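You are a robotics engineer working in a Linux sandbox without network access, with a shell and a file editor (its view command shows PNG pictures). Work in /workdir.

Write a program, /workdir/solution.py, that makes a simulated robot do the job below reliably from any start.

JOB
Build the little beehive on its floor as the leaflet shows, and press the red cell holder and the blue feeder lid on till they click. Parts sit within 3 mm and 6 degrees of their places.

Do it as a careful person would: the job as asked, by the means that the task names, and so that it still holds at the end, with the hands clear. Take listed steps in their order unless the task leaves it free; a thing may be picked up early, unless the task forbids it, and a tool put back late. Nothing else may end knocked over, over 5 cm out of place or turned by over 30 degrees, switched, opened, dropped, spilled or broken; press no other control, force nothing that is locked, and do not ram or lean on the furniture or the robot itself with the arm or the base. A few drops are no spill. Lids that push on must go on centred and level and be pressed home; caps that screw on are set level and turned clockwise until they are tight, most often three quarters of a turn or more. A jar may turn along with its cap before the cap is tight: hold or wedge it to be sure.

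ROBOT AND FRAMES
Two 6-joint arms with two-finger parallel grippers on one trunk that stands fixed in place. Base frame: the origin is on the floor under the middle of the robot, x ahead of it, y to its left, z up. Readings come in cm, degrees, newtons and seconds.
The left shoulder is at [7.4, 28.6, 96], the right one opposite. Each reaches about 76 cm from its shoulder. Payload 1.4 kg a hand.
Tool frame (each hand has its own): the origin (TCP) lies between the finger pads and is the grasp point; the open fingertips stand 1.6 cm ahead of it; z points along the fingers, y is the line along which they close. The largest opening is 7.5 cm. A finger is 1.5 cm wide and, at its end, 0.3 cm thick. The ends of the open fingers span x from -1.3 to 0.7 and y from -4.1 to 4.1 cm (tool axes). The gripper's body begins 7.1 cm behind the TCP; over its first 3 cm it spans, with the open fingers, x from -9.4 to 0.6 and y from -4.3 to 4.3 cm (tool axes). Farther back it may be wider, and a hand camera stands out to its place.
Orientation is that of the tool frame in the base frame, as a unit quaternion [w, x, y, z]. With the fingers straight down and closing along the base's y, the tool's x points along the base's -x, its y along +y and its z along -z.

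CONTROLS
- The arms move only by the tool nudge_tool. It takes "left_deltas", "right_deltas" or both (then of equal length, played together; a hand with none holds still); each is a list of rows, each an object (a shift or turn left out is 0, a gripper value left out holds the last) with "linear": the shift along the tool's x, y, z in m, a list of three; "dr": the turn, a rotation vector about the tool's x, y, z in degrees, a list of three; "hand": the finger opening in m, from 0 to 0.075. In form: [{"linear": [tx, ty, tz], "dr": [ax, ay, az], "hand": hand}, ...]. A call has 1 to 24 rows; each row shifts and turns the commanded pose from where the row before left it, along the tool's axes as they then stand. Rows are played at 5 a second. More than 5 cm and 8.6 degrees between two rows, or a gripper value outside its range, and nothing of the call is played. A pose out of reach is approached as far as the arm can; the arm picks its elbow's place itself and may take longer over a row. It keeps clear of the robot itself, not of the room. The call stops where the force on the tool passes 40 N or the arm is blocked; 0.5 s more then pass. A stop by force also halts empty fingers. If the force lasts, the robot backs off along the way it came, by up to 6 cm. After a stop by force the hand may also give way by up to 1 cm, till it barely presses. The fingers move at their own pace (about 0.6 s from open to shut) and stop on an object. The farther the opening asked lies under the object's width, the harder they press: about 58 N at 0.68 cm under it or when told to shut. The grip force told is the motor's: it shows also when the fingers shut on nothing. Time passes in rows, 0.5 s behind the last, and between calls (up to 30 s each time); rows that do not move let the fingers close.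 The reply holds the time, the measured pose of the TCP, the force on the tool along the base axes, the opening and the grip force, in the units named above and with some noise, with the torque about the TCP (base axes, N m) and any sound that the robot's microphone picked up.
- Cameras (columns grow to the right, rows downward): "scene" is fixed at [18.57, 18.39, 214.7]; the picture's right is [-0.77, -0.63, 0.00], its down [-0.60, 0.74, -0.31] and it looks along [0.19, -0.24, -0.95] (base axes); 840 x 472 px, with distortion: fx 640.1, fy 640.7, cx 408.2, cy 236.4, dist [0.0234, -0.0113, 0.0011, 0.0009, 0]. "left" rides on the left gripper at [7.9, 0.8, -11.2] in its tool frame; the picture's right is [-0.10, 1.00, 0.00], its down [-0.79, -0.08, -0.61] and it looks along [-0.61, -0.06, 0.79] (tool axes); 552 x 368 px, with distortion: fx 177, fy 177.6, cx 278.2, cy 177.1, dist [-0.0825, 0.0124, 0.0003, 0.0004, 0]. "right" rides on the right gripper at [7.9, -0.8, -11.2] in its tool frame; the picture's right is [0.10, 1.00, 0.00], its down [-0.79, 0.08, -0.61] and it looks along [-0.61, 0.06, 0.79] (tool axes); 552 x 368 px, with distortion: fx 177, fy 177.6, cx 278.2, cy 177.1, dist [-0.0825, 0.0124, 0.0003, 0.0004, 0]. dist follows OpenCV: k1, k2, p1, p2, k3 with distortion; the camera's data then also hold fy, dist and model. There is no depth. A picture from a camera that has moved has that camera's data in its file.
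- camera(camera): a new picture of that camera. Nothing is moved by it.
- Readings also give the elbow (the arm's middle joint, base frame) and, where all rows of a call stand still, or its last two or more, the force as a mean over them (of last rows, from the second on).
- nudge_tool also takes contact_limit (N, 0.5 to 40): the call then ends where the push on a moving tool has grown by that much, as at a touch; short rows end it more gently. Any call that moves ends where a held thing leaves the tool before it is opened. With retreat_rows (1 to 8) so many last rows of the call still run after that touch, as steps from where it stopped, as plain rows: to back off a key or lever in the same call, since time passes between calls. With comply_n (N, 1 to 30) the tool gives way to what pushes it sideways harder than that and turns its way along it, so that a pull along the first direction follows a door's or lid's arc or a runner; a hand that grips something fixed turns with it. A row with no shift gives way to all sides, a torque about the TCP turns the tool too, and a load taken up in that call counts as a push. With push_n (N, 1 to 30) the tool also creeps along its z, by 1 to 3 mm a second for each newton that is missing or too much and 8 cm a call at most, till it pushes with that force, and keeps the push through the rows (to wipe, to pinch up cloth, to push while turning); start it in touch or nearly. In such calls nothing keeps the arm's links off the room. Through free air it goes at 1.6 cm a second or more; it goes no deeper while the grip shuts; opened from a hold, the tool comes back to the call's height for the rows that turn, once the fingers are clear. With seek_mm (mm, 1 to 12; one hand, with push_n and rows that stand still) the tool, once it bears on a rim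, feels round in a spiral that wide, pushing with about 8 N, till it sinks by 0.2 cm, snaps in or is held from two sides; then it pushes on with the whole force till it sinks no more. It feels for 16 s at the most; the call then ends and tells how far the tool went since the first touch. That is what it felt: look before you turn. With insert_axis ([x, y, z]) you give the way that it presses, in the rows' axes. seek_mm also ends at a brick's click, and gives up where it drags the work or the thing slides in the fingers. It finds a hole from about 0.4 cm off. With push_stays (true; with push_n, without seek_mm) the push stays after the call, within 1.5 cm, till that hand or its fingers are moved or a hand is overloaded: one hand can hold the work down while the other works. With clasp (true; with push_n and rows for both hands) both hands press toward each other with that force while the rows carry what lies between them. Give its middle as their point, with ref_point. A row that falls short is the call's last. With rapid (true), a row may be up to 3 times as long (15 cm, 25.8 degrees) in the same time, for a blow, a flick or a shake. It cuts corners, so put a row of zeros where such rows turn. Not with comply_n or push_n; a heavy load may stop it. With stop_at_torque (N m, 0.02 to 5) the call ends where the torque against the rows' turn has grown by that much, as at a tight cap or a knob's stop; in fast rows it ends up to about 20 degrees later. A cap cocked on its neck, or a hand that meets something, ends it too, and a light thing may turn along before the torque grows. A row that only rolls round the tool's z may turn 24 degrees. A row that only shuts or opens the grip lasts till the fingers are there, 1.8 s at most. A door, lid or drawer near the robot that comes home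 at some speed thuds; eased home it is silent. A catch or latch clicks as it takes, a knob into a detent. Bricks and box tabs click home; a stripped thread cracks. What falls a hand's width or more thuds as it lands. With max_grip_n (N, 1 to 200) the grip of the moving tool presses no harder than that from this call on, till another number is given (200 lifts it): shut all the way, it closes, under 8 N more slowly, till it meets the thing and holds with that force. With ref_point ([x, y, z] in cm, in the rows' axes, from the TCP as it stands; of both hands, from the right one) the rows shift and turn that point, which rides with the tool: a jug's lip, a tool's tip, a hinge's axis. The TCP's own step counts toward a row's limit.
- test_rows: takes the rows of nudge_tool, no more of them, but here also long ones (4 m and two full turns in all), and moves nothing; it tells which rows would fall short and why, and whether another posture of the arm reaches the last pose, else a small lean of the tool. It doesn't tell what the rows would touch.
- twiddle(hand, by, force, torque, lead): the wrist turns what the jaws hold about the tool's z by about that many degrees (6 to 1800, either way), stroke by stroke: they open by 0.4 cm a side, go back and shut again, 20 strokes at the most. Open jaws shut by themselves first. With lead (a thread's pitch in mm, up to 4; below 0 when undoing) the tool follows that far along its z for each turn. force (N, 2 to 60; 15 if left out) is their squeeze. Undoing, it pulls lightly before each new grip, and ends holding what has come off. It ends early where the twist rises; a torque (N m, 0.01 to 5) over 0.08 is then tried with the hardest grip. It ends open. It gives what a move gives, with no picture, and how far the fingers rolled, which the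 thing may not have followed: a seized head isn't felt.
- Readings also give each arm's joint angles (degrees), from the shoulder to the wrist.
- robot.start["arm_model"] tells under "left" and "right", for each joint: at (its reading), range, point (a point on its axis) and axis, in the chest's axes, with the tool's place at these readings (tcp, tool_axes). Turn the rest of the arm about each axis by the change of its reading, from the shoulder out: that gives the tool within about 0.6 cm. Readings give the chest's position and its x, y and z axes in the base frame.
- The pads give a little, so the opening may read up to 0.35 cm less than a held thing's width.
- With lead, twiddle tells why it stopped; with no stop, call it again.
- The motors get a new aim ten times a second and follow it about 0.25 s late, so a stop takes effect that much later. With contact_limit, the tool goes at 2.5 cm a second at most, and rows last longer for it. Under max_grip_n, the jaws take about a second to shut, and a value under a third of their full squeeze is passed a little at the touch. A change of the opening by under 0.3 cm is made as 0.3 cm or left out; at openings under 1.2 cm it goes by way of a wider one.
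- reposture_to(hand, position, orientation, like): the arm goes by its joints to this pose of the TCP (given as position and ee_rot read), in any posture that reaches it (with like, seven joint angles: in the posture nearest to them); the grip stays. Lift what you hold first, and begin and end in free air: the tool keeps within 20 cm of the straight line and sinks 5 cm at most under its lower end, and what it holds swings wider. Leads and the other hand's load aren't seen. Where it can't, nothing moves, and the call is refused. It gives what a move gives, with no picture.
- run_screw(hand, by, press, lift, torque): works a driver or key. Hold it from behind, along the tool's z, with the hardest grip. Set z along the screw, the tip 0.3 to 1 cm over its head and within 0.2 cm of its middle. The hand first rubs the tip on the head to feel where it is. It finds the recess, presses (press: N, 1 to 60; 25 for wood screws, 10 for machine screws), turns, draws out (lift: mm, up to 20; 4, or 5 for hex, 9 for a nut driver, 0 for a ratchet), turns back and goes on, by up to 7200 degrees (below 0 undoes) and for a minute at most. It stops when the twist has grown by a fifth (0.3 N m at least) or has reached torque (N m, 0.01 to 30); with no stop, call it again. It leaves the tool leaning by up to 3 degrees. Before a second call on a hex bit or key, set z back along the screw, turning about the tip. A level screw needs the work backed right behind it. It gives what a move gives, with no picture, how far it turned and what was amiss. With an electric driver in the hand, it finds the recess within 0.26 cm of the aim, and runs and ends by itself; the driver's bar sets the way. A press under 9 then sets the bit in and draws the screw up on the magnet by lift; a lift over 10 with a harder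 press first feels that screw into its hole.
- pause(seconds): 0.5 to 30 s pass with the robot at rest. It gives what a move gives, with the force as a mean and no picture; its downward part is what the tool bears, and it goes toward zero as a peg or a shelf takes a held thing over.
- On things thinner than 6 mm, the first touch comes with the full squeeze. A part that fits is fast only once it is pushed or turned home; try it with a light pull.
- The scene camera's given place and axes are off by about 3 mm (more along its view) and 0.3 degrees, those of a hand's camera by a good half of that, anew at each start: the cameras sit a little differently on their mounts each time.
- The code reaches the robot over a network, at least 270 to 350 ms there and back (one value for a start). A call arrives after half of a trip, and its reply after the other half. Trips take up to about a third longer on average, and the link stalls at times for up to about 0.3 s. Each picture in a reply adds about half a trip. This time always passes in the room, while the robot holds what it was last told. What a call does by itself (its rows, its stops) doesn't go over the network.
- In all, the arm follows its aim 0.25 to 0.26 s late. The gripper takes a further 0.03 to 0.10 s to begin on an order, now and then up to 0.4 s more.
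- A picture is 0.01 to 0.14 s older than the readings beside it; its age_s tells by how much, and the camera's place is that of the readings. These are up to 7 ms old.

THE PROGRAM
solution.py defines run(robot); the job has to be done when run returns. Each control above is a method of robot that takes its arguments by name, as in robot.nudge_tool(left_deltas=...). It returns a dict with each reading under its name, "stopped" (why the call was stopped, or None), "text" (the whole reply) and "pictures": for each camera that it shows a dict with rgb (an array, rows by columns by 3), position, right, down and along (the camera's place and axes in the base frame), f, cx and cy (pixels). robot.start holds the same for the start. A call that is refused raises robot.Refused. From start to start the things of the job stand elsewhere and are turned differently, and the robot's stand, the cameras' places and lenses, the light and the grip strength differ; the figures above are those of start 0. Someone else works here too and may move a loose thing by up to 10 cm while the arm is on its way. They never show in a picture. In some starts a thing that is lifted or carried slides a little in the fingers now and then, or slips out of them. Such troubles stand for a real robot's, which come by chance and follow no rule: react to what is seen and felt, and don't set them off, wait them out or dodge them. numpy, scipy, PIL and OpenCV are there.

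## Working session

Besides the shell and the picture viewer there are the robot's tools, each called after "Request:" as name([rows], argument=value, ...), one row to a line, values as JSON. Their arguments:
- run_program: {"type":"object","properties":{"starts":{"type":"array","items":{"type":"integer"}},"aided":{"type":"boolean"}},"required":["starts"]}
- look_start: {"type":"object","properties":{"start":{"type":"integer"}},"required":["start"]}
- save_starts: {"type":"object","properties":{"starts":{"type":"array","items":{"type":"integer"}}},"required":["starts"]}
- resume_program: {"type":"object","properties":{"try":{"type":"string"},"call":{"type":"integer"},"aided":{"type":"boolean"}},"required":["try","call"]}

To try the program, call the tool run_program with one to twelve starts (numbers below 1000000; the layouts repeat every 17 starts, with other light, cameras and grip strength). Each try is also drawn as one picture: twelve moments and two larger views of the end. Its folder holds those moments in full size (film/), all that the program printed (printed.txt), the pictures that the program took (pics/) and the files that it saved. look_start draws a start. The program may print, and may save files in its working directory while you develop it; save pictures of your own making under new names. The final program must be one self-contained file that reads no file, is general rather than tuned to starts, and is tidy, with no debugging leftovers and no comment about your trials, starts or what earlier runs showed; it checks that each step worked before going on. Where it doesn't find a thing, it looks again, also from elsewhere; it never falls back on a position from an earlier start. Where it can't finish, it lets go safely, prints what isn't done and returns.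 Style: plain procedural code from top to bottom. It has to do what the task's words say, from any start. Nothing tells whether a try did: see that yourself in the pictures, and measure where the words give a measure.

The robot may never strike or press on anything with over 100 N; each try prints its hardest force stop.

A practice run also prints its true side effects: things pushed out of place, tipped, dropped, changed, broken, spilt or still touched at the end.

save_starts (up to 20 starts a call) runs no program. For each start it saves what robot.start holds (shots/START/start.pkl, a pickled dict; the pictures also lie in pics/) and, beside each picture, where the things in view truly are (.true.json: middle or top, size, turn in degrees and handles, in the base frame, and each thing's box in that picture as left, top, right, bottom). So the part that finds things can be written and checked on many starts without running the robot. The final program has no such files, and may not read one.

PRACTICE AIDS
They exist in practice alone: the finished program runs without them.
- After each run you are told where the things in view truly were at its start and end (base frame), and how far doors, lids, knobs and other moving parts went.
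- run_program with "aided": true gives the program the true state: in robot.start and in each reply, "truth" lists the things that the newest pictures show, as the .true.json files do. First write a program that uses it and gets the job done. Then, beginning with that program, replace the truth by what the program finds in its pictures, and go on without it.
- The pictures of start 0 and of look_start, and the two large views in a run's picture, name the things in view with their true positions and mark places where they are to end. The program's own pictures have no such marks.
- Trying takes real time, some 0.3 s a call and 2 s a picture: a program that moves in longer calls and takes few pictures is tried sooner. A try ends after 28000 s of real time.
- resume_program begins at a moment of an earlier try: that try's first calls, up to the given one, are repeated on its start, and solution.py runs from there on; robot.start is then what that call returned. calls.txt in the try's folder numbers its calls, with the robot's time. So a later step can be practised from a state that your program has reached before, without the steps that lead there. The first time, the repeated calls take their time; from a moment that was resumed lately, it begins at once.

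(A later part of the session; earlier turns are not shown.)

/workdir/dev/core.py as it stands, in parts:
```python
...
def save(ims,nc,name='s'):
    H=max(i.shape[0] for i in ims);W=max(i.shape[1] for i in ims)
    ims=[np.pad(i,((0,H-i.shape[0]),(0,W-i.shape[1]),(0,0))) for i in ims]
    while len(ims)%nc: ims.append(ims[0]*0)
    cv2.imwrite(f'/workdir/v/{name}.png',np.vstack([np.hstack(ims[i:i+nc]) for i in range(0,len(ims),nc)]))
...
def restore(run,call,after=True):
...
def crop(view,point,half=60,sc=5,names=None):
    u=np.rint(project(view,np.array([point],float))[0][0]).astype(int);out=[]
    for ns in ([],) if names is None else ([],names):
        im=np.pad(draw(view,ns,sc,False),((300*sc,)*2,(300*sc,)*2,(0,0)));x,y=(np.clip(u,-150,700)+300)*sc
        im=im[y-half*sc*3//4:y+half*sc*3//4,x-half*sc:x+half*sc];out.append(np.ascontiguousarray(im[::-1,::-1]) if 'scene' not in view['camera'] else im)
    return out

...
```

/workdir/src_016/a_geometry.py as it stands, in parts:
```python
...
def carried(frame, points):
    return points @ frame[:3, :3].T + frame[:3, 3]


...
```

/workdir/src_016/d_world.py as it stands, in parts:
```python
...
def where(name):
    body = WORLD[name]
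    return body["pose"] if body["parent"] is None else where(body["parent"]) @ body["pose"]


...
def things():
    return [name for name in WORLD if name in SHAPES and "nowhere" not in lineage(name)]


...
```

```bash
cd /workdir && awk -F'[][ ]' '$2>=710' runs/017_start41/trace.txt | grep -v creep | cut -c1-250 | head -50; cat dev/tru.py
```

```text
[710 1409s] look 1.1s all 0.89 l:0.10,0.2 r:0.02,0.1 | floor n65 s0.83 c0.36 e0.90 d0.03,0.0 | dish n266 s0.92 c0.14 e0.92 d0.03,0.0 | lid n397 s0.93 c0.99 e0.92 d0.06,1.1 MISS [-0.01  0.01  0.01 -0.02  0.68 -0.  ]
[710 1409s] === build_in lid None
[710 1409s] plan roof ('left', '2.7 pitch 45 open 4.2 0')
[712 1417s] travel right [-15. -32. 110.  78.   0.   0.] err [ 0.67 -0.26  0.12 -0.24  0.83  0.09]
[714 1421s] travel left [-11.  54.  56.  53.  44.  71.] err [-0.12 -0.46 -1.04  0.81 -0.73  0.05]
[715 1421s] look 0.4s all 0.86 l:0.25,0.4 | roof n244 s0.91 c0.72 e0.90 d0.24,0.3
[718 1427s] look 0.3s all 0.83 l:0.17,0.7 | roof n255 s0.82 c0.80 e0.81 d0.05,0.4
[721 1434s] grip left 0 1.96 59.9
[723 1437s] look 0.4s all 0.85 l:0.17,0.6 | roof n292 s0.86 c0.79 e0.85 d0.25,0.6
[723 1437s] === pick roof None
[726 1448s] travel left [-43.  33.  64.  37.  13.  14.] err [ 0.36 -0.85  0.45  0.23  0.69  0.16]
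[728 1453s] travel right [ -7. -13. 138.  11. -35.  54.] err [-0.06 -0.08 -0.5   0.7   1.08 -0.69]
[730 1453s] look 1.7s all 0.77 l:0.41,1.3 r:0.34,0.7 | roof n556 s0.78 c0.64 e0.78 d0.03,0.2 MISS [ 0.8   0.    7.6   0.47 -0.86  1.11] | floor n150 s0.67 c0.51 e0.73 d0.08,1.1 | crown n152 s0.59 c0.05 e0.69 d0.04,0.0
[733 1458s] look 1.2s all 0.79 l:0.19,0.3 r:0.05,0.1 | roof n575 s0.79 c0.69 e0.79 d0.01,0.1 MISS [-0.21  0.07  4.57  0.31  0.77 -0.55] | floor n150 s0.73 c0.56 e0.79 d0.05,0.1 | crown n96 s0.95 c0.02 e0.42 d0.03,0.0
[733 1458s] look BOLD2.5 1.3s all 0.79 l:0.24,0.5 r:0.05,0.1 | roof n577 s0.78 c0.69 e0.78 d0.01,0.1 MISS [-0.23  0.    4.51  0.14  0.8  -0.61] | floor n154 s0.77 c0.56 e0.81 d0.05,0.2 | crown n97 s0.97 c0.02 e0.42 d0.04,0.1
[733 1458s] look BOLD5 1.4s all 0.80 l:0.27,0.4 r:0.07,0.2 | roof n578 s0.79 c0.69 e0.79 d0.01,0.1 MISS [-0.26 -0.01  4.5   0.1   0.78 -0.7 ] | floor n153 s0.82 c0.56 e0.83 d0.02,0.2 | crown n96 s0.97 c0.02 e0.42 d0.05,0.2
[733 1458s] TROUBLE the crown isn't where it was expected
[734 1464s] bear 0 [1.7, -1.7, -1.5] [46.02 -9.21 98.13]
[737 1470s] bear 0 [0.6, -0.5, 0.6] [ 39.19 -21.75  98.05]
[742 1485s] travel left [ 15. -32. 110.  78.   0.   0.] err [ 0.71 -0.87 -0.13 -0.48  0.29  0.6 ]
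[744 1489s] travel right [-15. -32. 110.  78.   0.   0.] err [ 0.1   0.45 -0.37 -0.05 -0.2   0.5 ]
[747 1489s] look 1.9s all 0.86 l:0.55,2.2 r:0.36,0.3 | roof n342 s0.87 c0.69 e0.86 d0.04,0.5
[750 1502s] travel left [-43.  34.  62.  38.  13.  14.] err [-0.08 -1.21  0.77  0.19 -0.49 -0.39]
[752 1507s] travel right [  3.  -7. 106.  50. -40. -47.] err [-0.26  0.27  0.38  0.39  0.82  0.75]
[754 1507s] look 1.3s all 0.80 l:0.35,1.9 r:0.67,0.4 | roof n615 s0.84 c0.61 e0.84 d0.04,0.5 MISS [ 0.71 -0.47  7.8  -0.79 -0.74  1.03] | floor n59 s0.85 c0.28 e0.77 d0.12,0.5 | crown n222 s0.66 c0.08 e0.72 d0.02,0.1
[757 1512s] look 0.9s all 0.82 l:0.02,0.2 r:0.07,0.1 | roof n672 s0.81 c0.65 e0.80 d0.01,0.0 MISS [ 0.11 -0.05  4.69  0.28  0.05 -0.23] | floor n56 s0.88 c0.21 e0.86 d0.03,0.2 | crown n161 s0.83 c0.02 e0.46 d0.05,0.1
[757 1512s] look BOLD2.5 0.9s all 0.82 l:0.04,0.1 r:0.11,0.2 | roof n667 s0.80 c0.66 e0.80 d0.01,0.1 MISS [ 0.09 -0.04  4.72  0.12  0.02 -0.31] | floor n59 s0.86 c0.21 e0.87 d0.04,0.1 | crown n164 s0.87 c0.02 e0.46 d0.08,0.2
[757 1512s] look BOLD5 1.0s all 0.82 l:0.04,0.1 r:0.11,0.3 | roof n665 s0.80 c0.66 e0.80 d0.00,0.1 MISS [ 0.09 -0.03  4.73 -0.09  0.03 -0.3 ] | floor n58 s0.83 c0.21 e0.86 d0.07,0.0 | crown n163 s0.87 c0.02 e0.46 d0.10,0.3
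[760 1519s] look 0.9s all 0.76 l:0.05,0.3 r:0.05,0.1 | roof n663 s0.78 c0.66 e0.78 d0.00,0.0 MISS [ 0.01 -0.01  2.36  0.18  0.52 -0.07] | floor n56 s0.89 c0.29 e0.71 d0.02,0.0 | crown n75 s0.48 c0.01 e0.52 d0.01,0.0
[760 1519s] look BOLD2.5 1.0s all 0.76 l:0.07,0.3 r:0.05,0.1 | roof n675 s0.76 c0.66 e0.76 d0.00,0.0 MISS [ 0.13  0.31  2.38  0.13  0.48 -0.36] | floor n55 s0.87 c0.31 e0.79 d0.03,0.1 | crown n53 s0.87 c0.01 e0.71 d0.32,0.2
[762 1527s] poised roof miss 0.683 h 0.73
[764 1527s] look 0.9s all 0.76 l:0.04,0.2 r:0.02,0.1 | roof n681 s0.76 c0.65 e0.76 d0.00,0.0 MISS [-0.14 -0.03  2.21 -0.48  0.89  0.3 ] | floor n50 s0.82 c0.20 e0.75 d0.01,0.0 | crown n54 s0.63 c0.01 e0.63 d0.05,0.0
[767 1531s] look 0.9s all 0.83 l:0.01,0.2 r:0.05,0.1 | roof n673 s0.82 c0.67 e0.82 d0.01,0.0 MISS [ 0.07  0.21  0.94  0.33 -0.45  0.22] | floor n49 s0.90 c0.30 e0.74 d0.02,0.1 | crown n0 s0.00 c0.00 e0.71 d0.00,0.0
[767 1531s] === pass_rim roof None
[771 1541s] grip left 4.16 4.17 0.1
[775 1546s] look 0.9s all 0.79 l:0.23,0.4 r:0.14,0.3 | floor n46 s0.89 c0.20 e0.80 d0.04,0.5 | crown n0 s0.00 c0.00 e0.79 d0.03,0.1 | roof n693 s0.79 c0.64 e0.79 d0.10,0.4 MISS [-0.1   0.21  0.25  0.27 -0.42  0.19]
[775 1546s] TROUBLE the roof doesn't sit right
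[776 1549s] bear 0 [-0.7, -0.6, -0.4] [46.59 -9.85 98.69]
[777 1550s] bear 0 [-1.3, 0.2, -0.5] [ 39.28 -20.95 104.1 ]
[779 1556s] travel left [ 15. -32. 110.  78.   0.   0.] err [ 0.76  0.1  -0.19 -0.69  0.64  1.09]
[781 1561s] travel right [-15. -32. 110.  78.   0.   0.] err [ 0.06  0.43 -0.68  0.08 -0.16 -0.01]
[784 1561s] look 1.6s all 0.88 l:0.45,1.2 r:0.50,0.3
[784 1561s] plan roof ('left', '2.7 pitch 60 open 4.2 0')
[786 1570s] travel left [-41.  25.  94.   1.  17.  11.] err [ 0.16 -0.18  0.17  1.05 -0.06 -0.41]
[787 1570s] look 0.6s all 0.90 l:0.71,0.9 | floor n0 s0.00 c0.00 e0.90 d0.00,0.0 | crown n0 s0.00 c0.00 e0.90 d0.00,0.0 | roof n278 s0.91 c0.79 e0.90 d0.00,0.0 MISS [-0.09  0.21  0.25  0.28 -0.43  0.18]
[790 1576s] look 0.4s all 0.74 l:0.09,0.1 | floor n0 s0.00 c0.00 e0.75 d0.00,0.0 | crown n0 s0.00 c0.00 e0.75 d0.00,0.0 | roof n281 s0.75 c0.78 e0.75 d0.00,0.0 MISS [-0.09  0.21  0.25  0.28 -0.44  0.18]
[792 1580s] grip left 0 1.96 59.5
[796 1588s] look 0.3s all 0.65 | roof n327 s0.66 c0.37 e0.66 d0.27,1.1 MISS [-0.7   0.21  7.3  -0.36  0.16  0.96]
[796 1588s] === pick roof None
[796 1588s] travel left [-41.  23.  91.   6.  19.  12.] err [-0.97  0.81 -0.95 -0.38 -1.79 -0.82]
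from core import *
run,name=sys.argv[1:3];a,b=map(int,sys.argv[3:5]);car=PARTS[name]['carrier']
def tr(T,n):
    t=[x for x in T if TN.get(x['name'])==n]
    return t and t[0]
for e in looks(run):
    if a<=e[1]<=b and e[8]==1:
        t,c=tr(e[7],name),tr(e[7],car or name);WORLD.clear();WORLD.update(e[4][0])
        mid=carried(where(name),(SHAPES[name]['low']+SHAPES[name]['high'])/2)
        print(e[1],WORLD[name]['parent'],t and (t['centre'],t['foot_top_z'],t['yaw'],t['tilt']),'fit',mid,f'{yaw_of(where(name)):.0f} {tilt_of(where(name)):.1f} |',c and (c['centre'],c['yaw'],c['tilt']))
```

```bash
cd /workdir/dev && export OMP_NUM_THREADS=1 OPENBLAS_NUM_THREADS=1; python tru.py 017_start45 roof 780 870 | cut -c1-200; echo; python tru.py 017_start41 roof 710 790 | cut -c1-200; echo; python tru.py 017_start39 roof 793 900 | cut -c1-200
```

```text
781 None ([63.0, 7.5, 77.9], [74.0, 81.8], -96.0, 0) fit [62.99  7.48 77.9 ] 84 0.0 | ([46.6, -15.9, 87.2], -91.0, 0)
784 None ([63.0, 7.5, 77.9], [74.0, 81.8], -96.0, 0) fit [62.89  7.39 77.9 ] 83 0.0 | ([46.6, -15.9, 87.2], -91.0, 0)
789 None ([63.0, 7.5, 77.9], [74.0, 81.8], -96.0, 0) fit [62.89  7.4  77.9 ] 83 0.0 | ([46.6, -15.9, 87.2], -91.0, 0)
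793 left ([63.3, 6.8, 80.9], [76.9, 84.8], -68.0, 0) fit [63.37  6.97 81.49] 87 6.1 | ([46.6, -15.9, 87.2], -91.0, 0)
803 left ([20.8, 33.8, 101.1], [93.1, 109.1], 11.0, 26) fit [ 20.74  33.98 101.65] 168 28.2 | ([46.6, -15.9, 87.2], -91.0, 0)
810 left ([45.9, -15.2, 94.2], [89.6, 98.7], -67.0, 4) fit [ 46.09 -15.59  96.01] 91 3.4 | ([46.6, -15.9, 87.2], -91.0, 0)
813 left ([46.2, -15.5, 92.3], [87.7, 97.0], -68.0, 4) fit [ 46.27 -16.06  94.18] 90 1.0 | ([46.6, -15.9, 87.2], -91.0, 0)
827 left ([20.9, 33.8, 101.1], [93.1, 109.1], 11.0, 26) fit [ 20.95  34.04 101.4 ] 167 27.3 | ([46.6, -15.8, 87.2], -90.0, 0)
834 left ([46.4, -14.7, 95.6], [91.1, 100.1], -67.0, 3) fit [ 46.35 -15.18  96.13] 90 2.3 | ([46.6, -15.8, 87.2], -90.0, 0)
839 left ([46.5, -15.5, 93.5], [89.1, 97.9], -67.0, 2) fit [ 46.38 -16.06  93.99] 89 0.9 | ([46.6, -15.8, 87.2], -90.0, 0)
854 left ([20.9, 33.8, 100.6], [92.9, 108.4], 11.0, 25) fit [ 21.04  34.09 101.43] 168 27.2 | ([46.6, -15.8, 87.2], -90.0, 0)
861 left ([46.7, -14.6, 94.6], [90.5, 98.8], -66.0, 2) fit [ 46.68 -15.99  96.75] 89 1.3 | ([46.6, -15.8, 87.2], -90.0, 0)

710 None ([56.5, 11.3, 77.9], [74.0, 81.8], 93.0, 0) fit [57.51 11.48 77.9 ] 93 0.0 | ([45.4, -9.8, 87.2], -60.0, 0)
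715 None ([56.5, 11.3, 77.9], [74.0, 81.8], 93.0, 0) fit [57.35 11.31 77.9 ] 93 0.0 | ([45.4, -9.8, 87.2], -60.0, 0)
718 None ([56.5, 11.3, 77.9], [74.0, 81.8], 93.0, 0) fit [57.38 11.35 77.9 ] 94 0.0 | ([45.4, -9.8, 87.2], -60.0, 0)
723 left ([56.8, 11.3, 81.0], [77.1, 84.9], 93.0, 0) fit [57.71 11.25 81.24] 93 0.1 | ([45.4, -9.8, 87.2], -60.0, 0)
730 left ([45.1, -9.2, 96.7], [92.7, 100.6], 119.0, 0) fit [46.03 -9.   96.95] 120 0.7 | ([45.4, -9.8, 87.2], -60.0, 0)
733 left ([45.3, -10.0, 93.7], [89.6, 97.9], 118.0, 1) fit [46.38 -9.81 93.91] 118 1.0 | ([45.4, -9.8, 87.2], -60.0, 0)
747 left ([20.6, 33.9, 101.6], [94.3, 108.8], -164.0, 21) fit [ 21.94  34.39 101.74] -164 21.6 | ([45.4, -9.8, 87.2], -60.0, 0)
754 left ([45.4, -9.0, 96.9], [92.9, 101.0], 120.0, 1) fit [46.3  -9.04 97.15] 121 1.1 | ([45.4, -9.8, 87.2], -60.0, 0)
757 left ([45.3, -9.7, 93.8], [89.8, 97.8], 119.0, 0) fit [46.25 -9.7  94.04] 119 0.3 | ([45.4, -9.8, 87.2], -60.0, 0)
760 left ([45.3, -9.7, 91.4], [87.3, 95.5], 119.0, 1) fit [46.26 -9.8  91.71] 120 0.7 | ([45.4, -9.8, 87.2], -60.0, 0)
764 left ([45.7, -9.8, 91.3], [87.2, 95.4], 120.0, 1) fit [46.69 -9.84 91.56] 120 1.2 | ([45.4, -9.8, 87.2], -60.0, 0)
767 left ([45.6, -9.8, 90.0], [86.0, 94.0], 120.0, 1) fit [46.49 -9.84 90.29] 120 0.4 | ([45.4, -9.8, 87.2], -60.0, 0)
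775 crown ([45.6, -9.9, 89.3], [85.4, 93.2], 120.0, 0) fit [46.54 -9.96 89.6 ] 120 0.3 | ([45.5, -9.8, 87.2], -60.0, 0)
784 crown ([45.6, -9.9, 89.3], [85.4, 93.2], 120.0, 0) fit [46.55 -9.84 89.6 ] 119 0.3 | []
787 crown ([45.6, -9.9, 89.3], [85.4, 93.2], 120.0, 0) fit [46.55 -9.84 89.6 ] 119 0.3 | []
790 crown ([45.6, -9.9, 89.3], [85.4, 93.2], 120.0, 0) fit [46.55 -9.84 89.6 ] 119 0.3 | []

793 None ([53.2, 18.3, 77.9], [74.0, 81.8], -81.0, 0) fit [53.59 18.19 77.9 ] 99 0.0 | ([37.8, -5.7, 87.2], -30.0, 0)
796 None ([53.2, 18.3, 77.9], [74.0, 81.8], -81.0, 0) fit [53.66 18.15 77.9 ] 98 0.0 | ([37.8, -5.7, 87.2], -30.0, 0)
800 None ([53.2, 18.3, 77.9], [74.0, 81.8], -81.0, 0) fit [53.66 18.19 77.9 ] 98 0.0 | ([37.8, -5.7, 87.2], -30.0, 0)
804 left ([53.1, 18.4, 80.9], [77.0, 84.8], -81.0, 0) fit [53.58 18.17 80.99] 99 0.2 | ([37.8, -5.7, 87.2], -30.0, 0)
816 nowhere ([49.5, 21.2, 77.9], [74.0, 81.8], -71.0, 0) fit [43.02 19.81 99.26] 99 0.4 | ([37.8, -5.7, 87.2], -30.0, 0)
819 None ([49.5, 21.2, 77.9], [74.0, 81.8], -71.0, 0) fit [49.87 20.95 77.9 ] 108 0.0 | ([37.8, -5.7, 87.2], -30.0, 0)
821 None ([49.5, 21.2, 77.9], [74.0, 81.8], -71.0, 0) fit [49.87 20.96 77.9 ] 108 0.0 | ([37.8, -5.7, 87.2], -30.0, 0)
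825 left ([49.5, 21.2, 81.2], [77.2, 85.1], -72.0, 0) fit [50.06 21.02 81.28] 108 0.1 | ([37.8, -5.7, 87.2], -30.0, 0)
832 left ([37.6, -5.8, 96.5], [92.6, 100.5], -31.0, 0) fit [37.94 -5.94 96.67] 149 0.1 | ([37.8, -5.7, 87.2], -30.0, 0)
835 left ([37.8, -5.8, 93.8], [89.8, 97.9], -30.0, 1) fit [38.11 -5.92 94.02] 150 0.6 | ([37.8, -5.7, 87.2], -30.0, 0)
838 left ([37.8, -5.7, 91.4], [87.4, 95.4], -30.0, 0) fit [38.08 -5.91 91.58] 150 0.2 | ([37.8, -5.7, 87.2], -30.0, 0)
844 left ([37.9, -5.7, 91.2], [87.3, 95.1], -30.0, 0) fit [38.29 -5.82 91.39] 150 0.2 | ([37.8, -5.7, 87.2], -30.0, 0)
848 left ([37.9, -5.7, 91.2], [87.2, 95.1], -30.0, 0) fit [38.22 -5.89 91.37] 150 0.2 | ([37.8, -5.7, 87.2], -30.0, 0)
852 left ([37.8, -5.8, 91.2], [87.2, 95.2], -30.0, 1) fit [38.14 -5.93 91.42] 150 0.5 | ([37.8, -5.7, 87.2], -30.0, 0)
855 left ([37.8, -5.7, 90.2], [86.1, 94.3], -30.0, 1) fit [38.11 -5.89 90.37] 150 0.9 | ([37.8, -5.7, 87.2], -30.0, 0)
863 crown ([37.8, -5.7, 89.3], [85.4, 93.2], -30.0, 0) fit [38.21 -5.97 89.39] 150 0.6 | ([37.8, -5.7, 87.2], -30.0, 0)
872 crown ([37.8, -5.7, 89.3], [85.4, 93.2], -30.0, 0) fit [38.14 -6.02 89.39] 150 0.6 | []
875 crown ([37.8, -5.7, 89.3], [85.4, 93.2], -30.0, 0) fit [38.32 -5.93 89.34] 150 0.2 | []
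877 crown ([37.8, -5.7, 89.3], [85.4, 93.2], -30.0, 0) fit [38.31 -5.92 89.35] 150 0.2 | []
883 right ([37.9, -5.7, 96.0], [92.0, 99.9], -30.0, 0) fit [38.14 -5.79 96.16] 150 0.3 | []
887 right ([37.9, -5.7, 96.0], [92.0, 99.9], -30.0, 0) fit [38.16 -5.77 96.13] 150 0.2 | ([37.8, -5.7, 87.2], -30.0, 0)
891 right ([37.8, -5.6, 93.8], [89.8, 97.8], -30.0, 1) fit [38.07 -5.64 93.93] 150 0.6 | ([37.8, -5.7, 87.2], -30.0, 0)
894 right ([37.9, -5.5, 91.4], [87.4, 95.5], -30.0, 1) fit [38.2  -5.55 91.6 ] 150 0.4 | ([37.8, -5.7, 87.2], -30.0, 0)
898 right ([37.9, -5.7, 91.1], [87.1, 95.1], -30.0, 0) fit [38.17 -5.68 91.22] 150 0.4 | ([37.8, -5.7, 87.2], -30.0, 0)
```

```bash
cd /workdir/dev && export OMP_NUM_THREADS=1 OPENBLAS_NUM_THREADS=1; python tru.py 017_start34 roof 748 880 | cut -c1-200; awk -F'[][ ]' '$2>=748' ../runs/017_start34/trace.txt | grep -v -e creep -e BOLD| cut -c1-150 | sed 's/| floor.*//' | head -48
```

```text
748 None ([61.8, 12.2, 77.9], [74.0, 81.8], -170.0, 0) fit [61.65 11.91 77.9 ] 11 0.0 | ([42.5, -9.7, 87.2], -1.0, 0)
751 None ([61.8, 12.2, 77.9], [74.0, 81.8], -170.0, 0) fit [61.65 11.92 77.9 ] 10 0.0 | ([42.5, -9.7, 87.2], -1.0, 0)
754 None ([61.8, 12.2, 77.9], [74.0, 81.8], -170.0, 0) fit [61.66 11.92 77.9 ] 10 0.0 | ([42.5, -9.7, 87.2], -1.0, 0)
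759 left ([61.8, 12.1, 81.0], [77.1, 85.0], -170.0, 0) fit [61.64 11.89 81.16] 11 0.2 | ([42.5, -9.7, 87.2], -1.0, 0)
766 left ([42.2, -9.5, 96.8], [92.9, 100.8], 179.0, 0) fit [41.92 -9.98 96.81] -1 1.6 | ([42.5, -9.7, 87.2], -1.0, 0)
772 left ([42.4, -9.7, 93.9], [89.7, 98.1], 179.0, 2) fit [ 42.12 -10.14  94.01] -1 1.9 | ([42.5, -9.7, 87.2], -1.0, 0)
775 left ([42.5, -9.8, 91.5], [87.5, 95.4], 180.0, 0) fit [ 42.25 -10.24  91.63] -1 0.8 | ([42.5, -9.7, 87.2], -1.0, 0)
781 left ([42.5, -9.9, 91.2], [87.2, 95.1], 180.0, 0) fit [ 42.28 -10.23  91.28] -1 0.8 | ([42.5, -9.7, 87.2], -1.0, 0)
787 left ([42.4, -10.0, 91.1], [87.0, 95.2], -179.0, 1) fit [ 42.15 -10.27  91.26] -0 0.5 | ([42.5, -9.7, 87.2], -1.0, 0)
790 left ([42.4, -10.0, 90.9], [86.8, 95.0], -179.0, 1) fit [ 42.13 -10.28  91.  ] 0 0.2 | ([42.5, -9.7, 87.2], -1.0, 0)
793 left ([42.4, -10.0, 90.8], [86.7, 94.9], -179.0, 1) fit [ 42.12 -10.37  90.89] 0 0.1 | ([42.5, -9.7, 87.2], -1.0, 0)
796 left ([42.4, -9.9, 91.5], [87.5, 95.6], -180.0, 1) fit [ 42.17 -10.33  91.66] -0 0.8 | ([42.5, -9.7, 87.2], -1.0, 0)
799 left ([42.4, -9.8, 90.7], [86.6, 94.7], -180.0, 1) fit [ 42.14 -10.22  90.71] -0 0.9 | ([42.5, -9.7, 87.2], -1.0, 0)
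802 left ([42.4, -9.8, 90.6], [86.6, 94.7], -180.0, 1) fit [ 42.12 -10.23  90.67] -0 1.0 | ([42.5, -9.7, 87.2], -1.0, 0)
808 left ([42.2, -9.7, 91.2], [87.2, 95.3], -180.0, 1) fit [ 41.99 -10.03  91.33] -0 0.8 | ([42.5, -9.7, 87.2], -1.0, 0)
814 left ([42.3, -10.1, 91.1], [86.9, 95.3], -180.0, 2) fit [ 42.04 -10.49  91.18] -0 1.3 | ([42.5, -9.7, 87.2], -1.0, 0)
820 left ([42.4, -9.9, 91.1], [87.1, 95.2], -179.0, 1) fit [ 42.1  -10.29  91.27] 1 1.3 | ([42.5, -9.7, 87.2], -1.0, 0)
826 left ([42.4, -10.0, 91.3], [87.2, 95.4], -180.0, 1) fit [ 42.13 -10.44  91.42] -0 1.4 | ([42.5, -9.7, 87.2], -1.0, 0)
829 left ([42.4, -10.0, 90.8], [86.7, 94.9], -180.0, 1) fit [ 42.12 -10.4   90.89] -0 0.7 | ([42.5, -9.7, 87.2], -1.0, 0)
832 left ([42.4, -10.0, 90.8], [86.7, 94.9], -180.0, 1) fit [ 42.09 -10.42  90.9 ] -0 0.6 | ([42.5, -9.7, 87.2], -1.0, 0)
835 left ([42.3, -9.9, 91.4], [87.3, 95.5], -180.0, 1) fit [ 42.03 -10.37  91.55] -0 1.1 | ([42.5, -9.7, 87.2], -1.0, 0)
841 left ([42.5, -9.8, 91.2], [87.2, 95.1], 180.0, 0) fit [ 42.19 -10.18  91.33] -0 1.2 | ([42.5, -9.7, 87.2], -1.0, 0)
846 left ([42.5, -9.8, 91.2], [87.2, 95.2], -180.0, 1) fit [ 42.21 -10.2   91.36] -0 1.3 | ([42.5, -9.7, 87.2], -1.0, 0)
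852 left ([42.4, -9.9, 91.1], [87.0, 95.2], -180.0, 1) fit [ 42.14 -10.25  91.22] 0 1.3 | ([42.5, -9.7, 87.2], -1.0, 0)
855 left ([42.4, -9.9, 90.8], [86.7, 94.9], -180.0, 1) fit [ 42.14 -10.24  90.88] 0 0.8 | ([42.5, -9.7, 87.2], -1.0, 0)
858 left ([42.4, -9.9, 90.8], [86.7, 94.9], -180.0, 1) fit [ 42.14 -10.26  90.87] 0 0.7 | ([42.5, -9.7, 87.2], -1.0, 0)
861 left ([42.3, -9.8, 91.1], [87.0, 95.2], -179.0, 1) fit [ 42.07 -10.2   91.29] 0 1.1 | ([42.5, -9.7, 87.2], -1.0, 0)
867 left ([42.3, -9.9, 91.1], [86.9, 95.3], -180.0, 1) fit [ 42.02 -10.33  91.25] -0 1.0 | ([42.5, -9.7, 87.2], -1.0, 0)
870 left ([42.3, -9.8, 90.3], [86.2, 94.4], -180.0, 1) fit [ 42.08 -10.19  90.42] -0 0.3 | ([42.4, -9.7, 87.2], 0.0, 0)
878 crown ([42.5, -9.7, 89.3], [85.4, 93.2], -180.0, 0) fit [ 42.27 -10.21  89.42] 0 0.8 | ([42.4, -9.7, 87.2], 0.0, 0)
[748 1476s] look 1.1s all 0.84 l:0.04,0.1 r:0.02,0.0 
[748 1476s] === build_in lid None
[748 1476s] plan roof ('left', '4.2 pitch 52 open 4.2 0')
[750 1486s] travel left [-23.  46.  79.   6. -24. -17.] err [ 0.05 -0.68  0.48  0.39  0.84  0.5 ]
[751 1486s] look 0.2s all 0.81 l:0.26,0.3 | roof n198 s0.82 c0.73 e0.82 d0.00,0.0
[754 1491s] look 0.2s all 0.82 l:0.15,0.3 | roof n187 s0.84 c0.73 e0.83 d0.02,0.0
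[757 1498s] grip left 0 1.95 58.3
[759 1501s] look 0.2s all 0.80 | roof n211 s0.82 c0.80 e0.81 d0.11,0.4
[759 1501s] === pick roof None
[762 1510s] travel left [-56.  38.  57.  46. -39. -36.] err [ 0.2  -1.11  0.89  0.22  0.62  0.12]
[764 1514s] travel right [-11.  25.  91.  65. -66. -52.] err [ 0.05 -0.98  0.79 -1.49  0.62  1.67]
[766 1514s] look 1.1s all 0.80 l:0.24,1.2 r:0.17,0.4 | roof n501 s0.80 c0.39 e0.80 d0.04,0.5 MISS [-0.31  0.1   7.48 -1.57  0.13 -1.  ] 
[772 1525s] look 0.8s all 0.80 l:0.15,1.2 r:0.03,0.1 | roof n585 s0.79 c0.47 e0.78 d0.00,0.1 MISS [-0.13  0.16  4.68  1.88  0.04 -0.26] 
[775 1530s] look 0.8s all 0.80 l:0.07,0.8 r:0.06,0.1 | roof n508 s0.76 c0.48 e0.76 d0.01,0.1 MISS [ 0.01 -0.    2.29  0.57 -0.3   0.13] 
[779 1544s] poised roof miss 0.931 h 0.46
[781 1544s] look 0.8s all 0.76 l:0.08,0.1 r:0.09,0.2 | roof n516 s0.73 c0.49 e0.73 d0.00,0.0 MISS [ 0.14  0.08  1.95  0.62 -0.22 -0.4 ] 
[785 1558s] poised roof miss 0.889 h 0.50
[787 1558s] look 0.9s all 0.75 l:0.04,0.1 r:0.05,0.1 | roof n505 s0.71 c0.48 e0.71 d0.01,0.1 MISS [ 0.   -0.05  1.93 -0.11 -0.08 -0.08] 
[790 1564s] look 0.8s all 0.76 l:0.04,0.1 r:0.03,0.1 | roof n511 s0.73 c0.49 e0.73 d0.02,0.1 MISS [-0.02 -0.02  1.67 -0.14  0.33 -0.09] 
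[793 1568s] look 0.8s all 0.75 l:0.08,0.1 r:0.04,0.1 | roof n508 s0.73 c0.51 e0.73 d0.01,0.0 MISS [-0.05 -0.15  1.56 -0.05  0.39  0.15] 
[796 1572s] look 0.8s all 0.80 l:0.04,0.4 r:0.04,0.2 | roof n517 s0.76 c0.47 e0.76 d0.00,0.0 MISS [ 0.07 -0.13  2.33  0.11 -0.46  0.02] 
[799 1578s] look 0.8s all 0.77 l:0.05,0.1 r:0.11,0.2 | roof n514 s0.76 c0.50 e0.76 d0.01,0.1 MISS [ 0.01  0.    1.38  0.99  0.28 -0.23] 
[802 1582s] look 0.9s all 0.79 l:0.02,0.1 r:0.04,0.1 | roof n520 s0.78 c0.51 e0.78 d0.00,0.1 MISS [ 0.02  0.    1.34  1.03  0.39 -0.34] 
[808 1592s] look 0.9s all 0.80 l:0.10,0.3 r:0.08,0.2 | roof n509 s0.75 c0.48 e0.75 d0.01,0.1 MISS [-0.01  0.38  2.    0.24 -0.38 -0.48] 
[812 1606s] poised roof miss 1.356 h 0.39
[814 1606s] look 0.8s all 0.75 l:0.02,0.1 r:0.07,0.2 | roof n513 s0.73 c0.48 e0.73 d0.01,0.1 MISS [ 0.02 -0.2   1.85 -0.97 -0.39 -0.47] 
[818 1621s] poised roof miss 2.184 h 0.49
[820 1621s] look 0.9s all 0.75 l:0.03,0.2 r:0.04,0.0 | roof n511 s0.74 c0.48 e0.74 d0.00,0.0 MISS [ 0.06  0.    1.94 -0.8  -0.6   0.7 ] 
[824 1636s] poised roof miss 0.553 h 0.62
[826 1636s] look 0.9s all 0.77 l:0.02,0.0 r:0.05,0.1 | roof n509 s0.76 c0.47 e0.76 d0.01,0.0 MISS [ 0.12 -0.12  2.09 -0.95 -0.6  -0.3 ] 
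[829 1642s] look 0.9s all 0.77 l:0.04,0.3 r:0.05,0.2 | roof n516 s0.75 c0.49 e0.75 d0.02,0.1 MISS [ 0.05 -0.09  1.56 -0.47 -0.05 -0.38] 
[832 1646s] look 0.9s all 0.77 l:0.02,0.0 r:0.04,0.1 | roof n512 s0.75 c0.49 e0.75 d0.00,0.0 MISS [ 0.02 -0.13  1.57 -0.43 -0.06 -0.39] 
[835 1650s] look 0.9s all 0.77 l:0.05,0.3 r:0.03,0.2 | roof n509 s0.72 c0.47 e0.72 d0.01,0.1 MISS [-0.02 -0.15  2.22 -0.57 -0.54 -0.16] 
[839 1664s] poised roof miss 1.707 h 0.53
[841 1664s] look 0.9s all 0.74 l:0.05,0.1 r:0.01,0.1 | roof n511 s0.74 c0.49 e0.74 d0.01,0.0 MISS [ 0.13  0.11  2.    0.27 -0.83 -0.27] 
[844 1676s] poised roof miss 0.687 h 0.58
[846 1676s] look 0.9s all 0.77 l:0.03,0.1 r:0.01,0.1 | roof n504 s0.75 c0.48 e0.75 d0.01,0.1 MISS [ 0.18  0.09  2.04  0.03 -0.99 -0.14] 
[850 1691s] poised roof miss 0.942 h 0.43
[852 1691s] look 0.9s all 0.73 l:0.03,0.2 r:0.04,0.1 | roof n511 s0.71 c0.47 e0.71 d0.01,0.1 MISS [ 0.12 -0.01  1.9  -0.65 -0.75  0.18] 
[855 1697s] look 0.9s all 0.76 l:0.02,0.2 r:0.01,0.1 | roof n525 s0.74 c0.49 e0.74 d0.02,0.1 MISS [ 0.09  0.02  1.55 -0.4  -0.27 -0.07] 
[858 1701s] look 0.8s all 0.76 l:0.02,0.1 r:0.03,0.1 | roof n521 s0.74 c0.49 e0.74 d0.00,0.0 MISS [ 0.09  0.01  1.54 -0.42 -0.13 -0.2 ] 
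[861 1705s] look 0.9s all 0.76 l:0.05,0.2 r:0.05,0.1 | roof n529 s0.74 c0.48 e0.74 d0.01,0.1 MISS [-0.    0.04  1.97 -0.66 -0.53  0.52] 
[865 1720s] poised roof miss 0.242 h 0.49
[867 1720s] look 0.8s all 0.74 l:0.03,0.1 r:0.03,0.0 | roof n532 s0.72 c0.48 e0.72 d0.01,0.1 MISS [-0.08 -0.13  1.92 -0.8  -0.24 -0.18] 
[870 1726s] look 0.8s all 0.76 l:0.04,0.1 r:0.04,0.1 | roof n530 s0.76 c0.49 e0.76 d0.01,0.0 MISS [-0.02  0.1   1.09  0.22  0.11 -0.37] 
[870 1726s] === pass_rim roof None
[874 1736s] grip left 4.15 4.15 0.1
[878 1741s] look 0.8s all 0.75 l:0.22,0.7 r:0.09,0.1 
```

```bash
cd /workdir/dev && export OMP_NUM_THREADS=1 OPENBLAS_NUM_THREADS=1; cat > d20.py <<'EOF'
from core import *
ims=[]
for run,c in (('017_start34',790),('017_start41',775)):
    V,e=restore(run,c)
    for v in V:
        ims+=crop(v,carried(where('roof'),np.array([0,0,2.5])),half=130,sc=3,names=things())[1:]
save(ims,2)
EOF
python d20.py; cat ../src/e_fit.py
```

```text
# ------------------------------------------------------------------------------------- fitting the shapes to pictures

PROFILE_STEP = 0.5      # pixels between the samples across an edge
EDGE_NOISE = 1.0        # pixels


def make_view(camera, picture):
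    image = np.ascontiguousarray(picture["rgb"][..., :3], np.float32)
    lens = (picture["f"], picture.get("fy", picture["f"]), picture["cx"], picture["cy"], *picture.get("dist", [0] * 5))
    return {"camera": camera + " camera", "image": image, "soft": cv2.GaussianBlur(image, (0, 0), 0.6), "lens": lens}


def camera_pose(picture):
    axes = np.transpose([picture["right"], picture["down"], picture["along"]])
    return pose(picture["position"], Rotation.from_matrix(axes).as_matrix())


def project(view, points):
    """The pixels of points in the base frame, and whether they lie in the picture."""
    fx, fy, cx, cy, k1, k2, p1, p2, k3 = view["lens"]
    local = into(where(view["camera"]), points)
    depth = np.maximum(local[..., 2], 1e-3)
    x, y = np.clip(local[..., 0] / depth, -3, 3), np.clip(local[..., 1] / depth, -3, 3)
    square = x * x + y * y
    radial = 1 + square * (k1 + square * (k2 + square * k3))
    u = cx + fx * (x * radial + 2 * p1 * x * y + p2 * (square + 2 * x * x))
    v = cy + fy * (y * radial + 2 * p2 * x * y + p1 * (square + 2 * y * y))
    rows, columns = view["image"].shape[:2]
    inside = (local[..., 2] > 1) & (u > 2) & (u < columns - 3) & (v > 2) & (v < rows - 3)
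    return np.stack([u, v], axis=-1), inside & (square < 1.5 * (cx ** 2 + cy ** 2) / fx ** 2)


def colours_at(image, pixels):
    """The picture's values at rows of pixels."""
    return cv2.remap(image, pixels.astype(np.float32), None, cv2.INTER_CUBIC, borderMode=cv2.BORDER_REPLICATE)


def visible_edges(view, names):
    """The points on these bodies' edges that the view should show, each in its body's own frame."""
    eye = where(view["camera"])[:3, 3]
    edges = {}
    for name in names:
        frame = where(name)
        points, along = outline_of(OUTLINES[name], into(frame, eye))
        world = carried(frame, points)
        pixels, inside = project(view, world)
        run = length(project(view, world + along @ frame[:3, :3].T * 0.25)[0] - pixels)
        keep = np.flatnonzero(inside & (np.cumsum(np.minimum(run / 2, 1)) % 1 < run / 2))
        if name in SHAPES:
            keep = keep[~things_hide(view["camera"], world[keep], things())]
            keep = keep[~robot_hides(view["camera"], world[keep])]
        if len(keep):
            edges[name] = points[keep], along[keep]
    return edges


def measure_edges(view, edges, reach):
    """For each edge point: how its pixel moves across the edge, and the picture's edges within reach of it."""
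    world = np.vstack([carried(where(name), points) for name, (points, _) in edges.items()])
    along = np.vstack([along @ where(name)[:3, :3].T for name, (_, along) in edges.items()])
    pixels = project(view, world)[0]
    motion = np.stack([project(view, world + 0.01 * axis)[0] - pixels for axis in np.eye(3)], axis=-1) / 0.01
    tangent = unit(np.einsum("nij,nj->ni", motion, along))
    normal = tangent[:, ::-1] * (1, -1)
    offsets = np.arange(-reach - 1, reach + 1.1, PROFILE_STEP)
    across = pixels[:, None] + offsets[:, None] * normal[:, None]
    profile = sum(colours_at(view["soft"], across + shift * tangent[:, None]) for shift in (-1.2, 0, 1.2)) / 3
    slope = length(profile[:, 2:] - profile[:, :-2]) / (2 * PROFILE_STEP)
    before, middle, after = slope[:, :-2], slope[:, 1:-1], slope[:, 2:]
    contrast = middle / (length(profile[:, 2:-2]) + 50)
    quality = np.where((middle > before) & (middle >= after) & (contrast > 0.015), contrast / (contrast + 0.06), 0)
    exact = offsets[2:-2] + PROFILE_STEP * (after - before) / np.maximum(4 * middle - 2 * before - 2 * after, 1e-6)
    best = np.argsort(-quality, axis=1)[:, :max(3, int(reach * 0.6))]
    return {"camera": view["camera"], "world": world, "push": np.einsum("ni,nij->nj", normal, motion),
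            "owner": np.concatenate([[name] * len(points) for name, (points, _) in edges.items()]),
            "offset": np.take_along_axis(exact, best, 1), "quality": np.take_along_axis(quality, best, 1)}


def edge_rates(found, name):
    """How far each edge point moves across its edge, in pixels, for each unit of a step of this body."""
    frame = where(name)
    moved = [owner for owner in set(found["owner"]) if name in lineage(owner)]
    sign = np.isin(found["owner"], moved).astype(float) - (name in lineage(found["camera"]))
    push = found["push"] @ frame[:3, :3] * sign[:, None]
    return np.c_[push, np.radians(np.cross(into(frame, found["world"]), push))]


def nearest_edges(offset, quality, expected, gate):
    """For expected offsets, with any number of leading axes: the likeliest edge's offset and its weight."""
    weight = quality / (1 + ((offset - expected[..., None]) / gate) ** 2) ** 2
    best = weight.argmax(axis=-1)[..., None]
    return np.take_along_axis(offset + 0 * weight, best, -1)[..., 0], np.take_along_axis(weight, best, -1)[..., 0]


def lock_on(views, names, body, spread, tries=150):
    """Moves one body to the best of many local fits, begun at random within its spread."""
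    edges = [(view, visible_edges(view, names)) for view in views]
    edges = [(view, seen) for view, seen in edges if seen]
    rates = [edge_rates(measure_edges(view, seen, 2), body) * spread for view, seen in edges]
    if not edges or np.count_nonzero(length(np.vstack(rates))) < 12:
        return
    rates = np.vstack(rates)
    used = RANDOM.permutation(np.flatnonzero(length(rates)))[:400]
    reach = int(np.clip(2.5 * np.percentile(length(rates[used]), 80) + 3, 5, 30))
    found = [measure_edges(view, seen, reach) for view, seen in edges]
    offset, quality = (np.vstack([part[key] for part in found])[used] for key in ("offset", "quality"))
    rates = rates[used]
    grid = np.arange(-reach - 6, reach + 6.1, 0.25)
    squares = (rates[:, :, None] * rates[:, None]).reshape(-1, 36)
    steps = RANDOM.normal(size=(tries, 6)) * np.linspace(0, 1.4, tries)[:, None] ** 0.5
    for gate in (4.0, 2.5, 1.5):
        targets, weights = nearest_edges(offset, quality, grid[:, None] + 0 * offset[:, 0], gate)
        for _ in range(4):
            cells = np.clip(np.rint((steps @ rates.T - grid[0]) / 0.25), 0, len(grid) - 1).astype(int)
            target, weight = (np.take_along_axis(table, cells, 0) for table in (targets, weights))
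            normal = (weight @ squares).reshape(-1, 6, 6) + np.eye(6) * gate ** 2
            steps = np.linalg.solve(normal, ((weight * target) @ rates)[..., None])[..., 0]
    best = np.argmax(weight.sum(axis=1) - (0.3 + len(used) / 300) * np.sum(steps ** 2, axis=1))
    WORLD[body]["pose"] = WORLD[body]["pose"] @ stepped(steps[best] * spread)


def refine(views, names, spreads, expected):
    """Fits all bodies in spreads together, each held toward its expected pose. Returns for each name how many edge
    points should show and what share of them does."""
    bodies = list(spreads)
    scale = np.concatenate([spreads[body] for body in bodies])
    tally = {name: np.zeros(2) for name in names}
    for gates in ((2.0, 1.5, 1.2), (1.2, 1.0, 1.0, 1.0)):
        edges = [(view, visible_edges(view, names)) for view in views]
        found = [measure_edges(view, seen, 4) for view, seen in edges if seen]
        if not found:
            return {name: (0, 0.0) for name in names}
        rates = np.vstack([np.hstack([edge_rates(part, body) for body in bodies]) for part in found]) * scale
        offset, quality = (np.vstack([part[key] for part in found]) for key in ("offset", "quality"))
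        strayed = np.concatenate([step_between(expected[body], WORLD[body]["pose"]) for body in bodies]) / scale
        step = np.zeros(len(scale))
        for gate in gates:
            target, weight = nearest_edges(offset, quality, rates @ step, gate)
            weighted = rates.T * weight / EDGE_NOISE ** 2
            step = np.linalg.solve(weighted @ rates + np.eye(len(scale)), weighted @ target - strayed)
        for body, change in zip(bodies, (step * scale).reshape(-1, 6)):
            WORLD[body]["pose"] = WORLD[body]["pose"] @ stepped(change)
    owner = np.concatenate([part["owner"] for part in found])
    matched = ((np.abs(offset - (rates @ step)[:, None]) < 0.8) & (quality > 0)).any(axis=1)
    return {name: (np.sum(owner == name), matched[owner == name].sum() / max(1, np.sum(owner == name)))
            for name in names}
```

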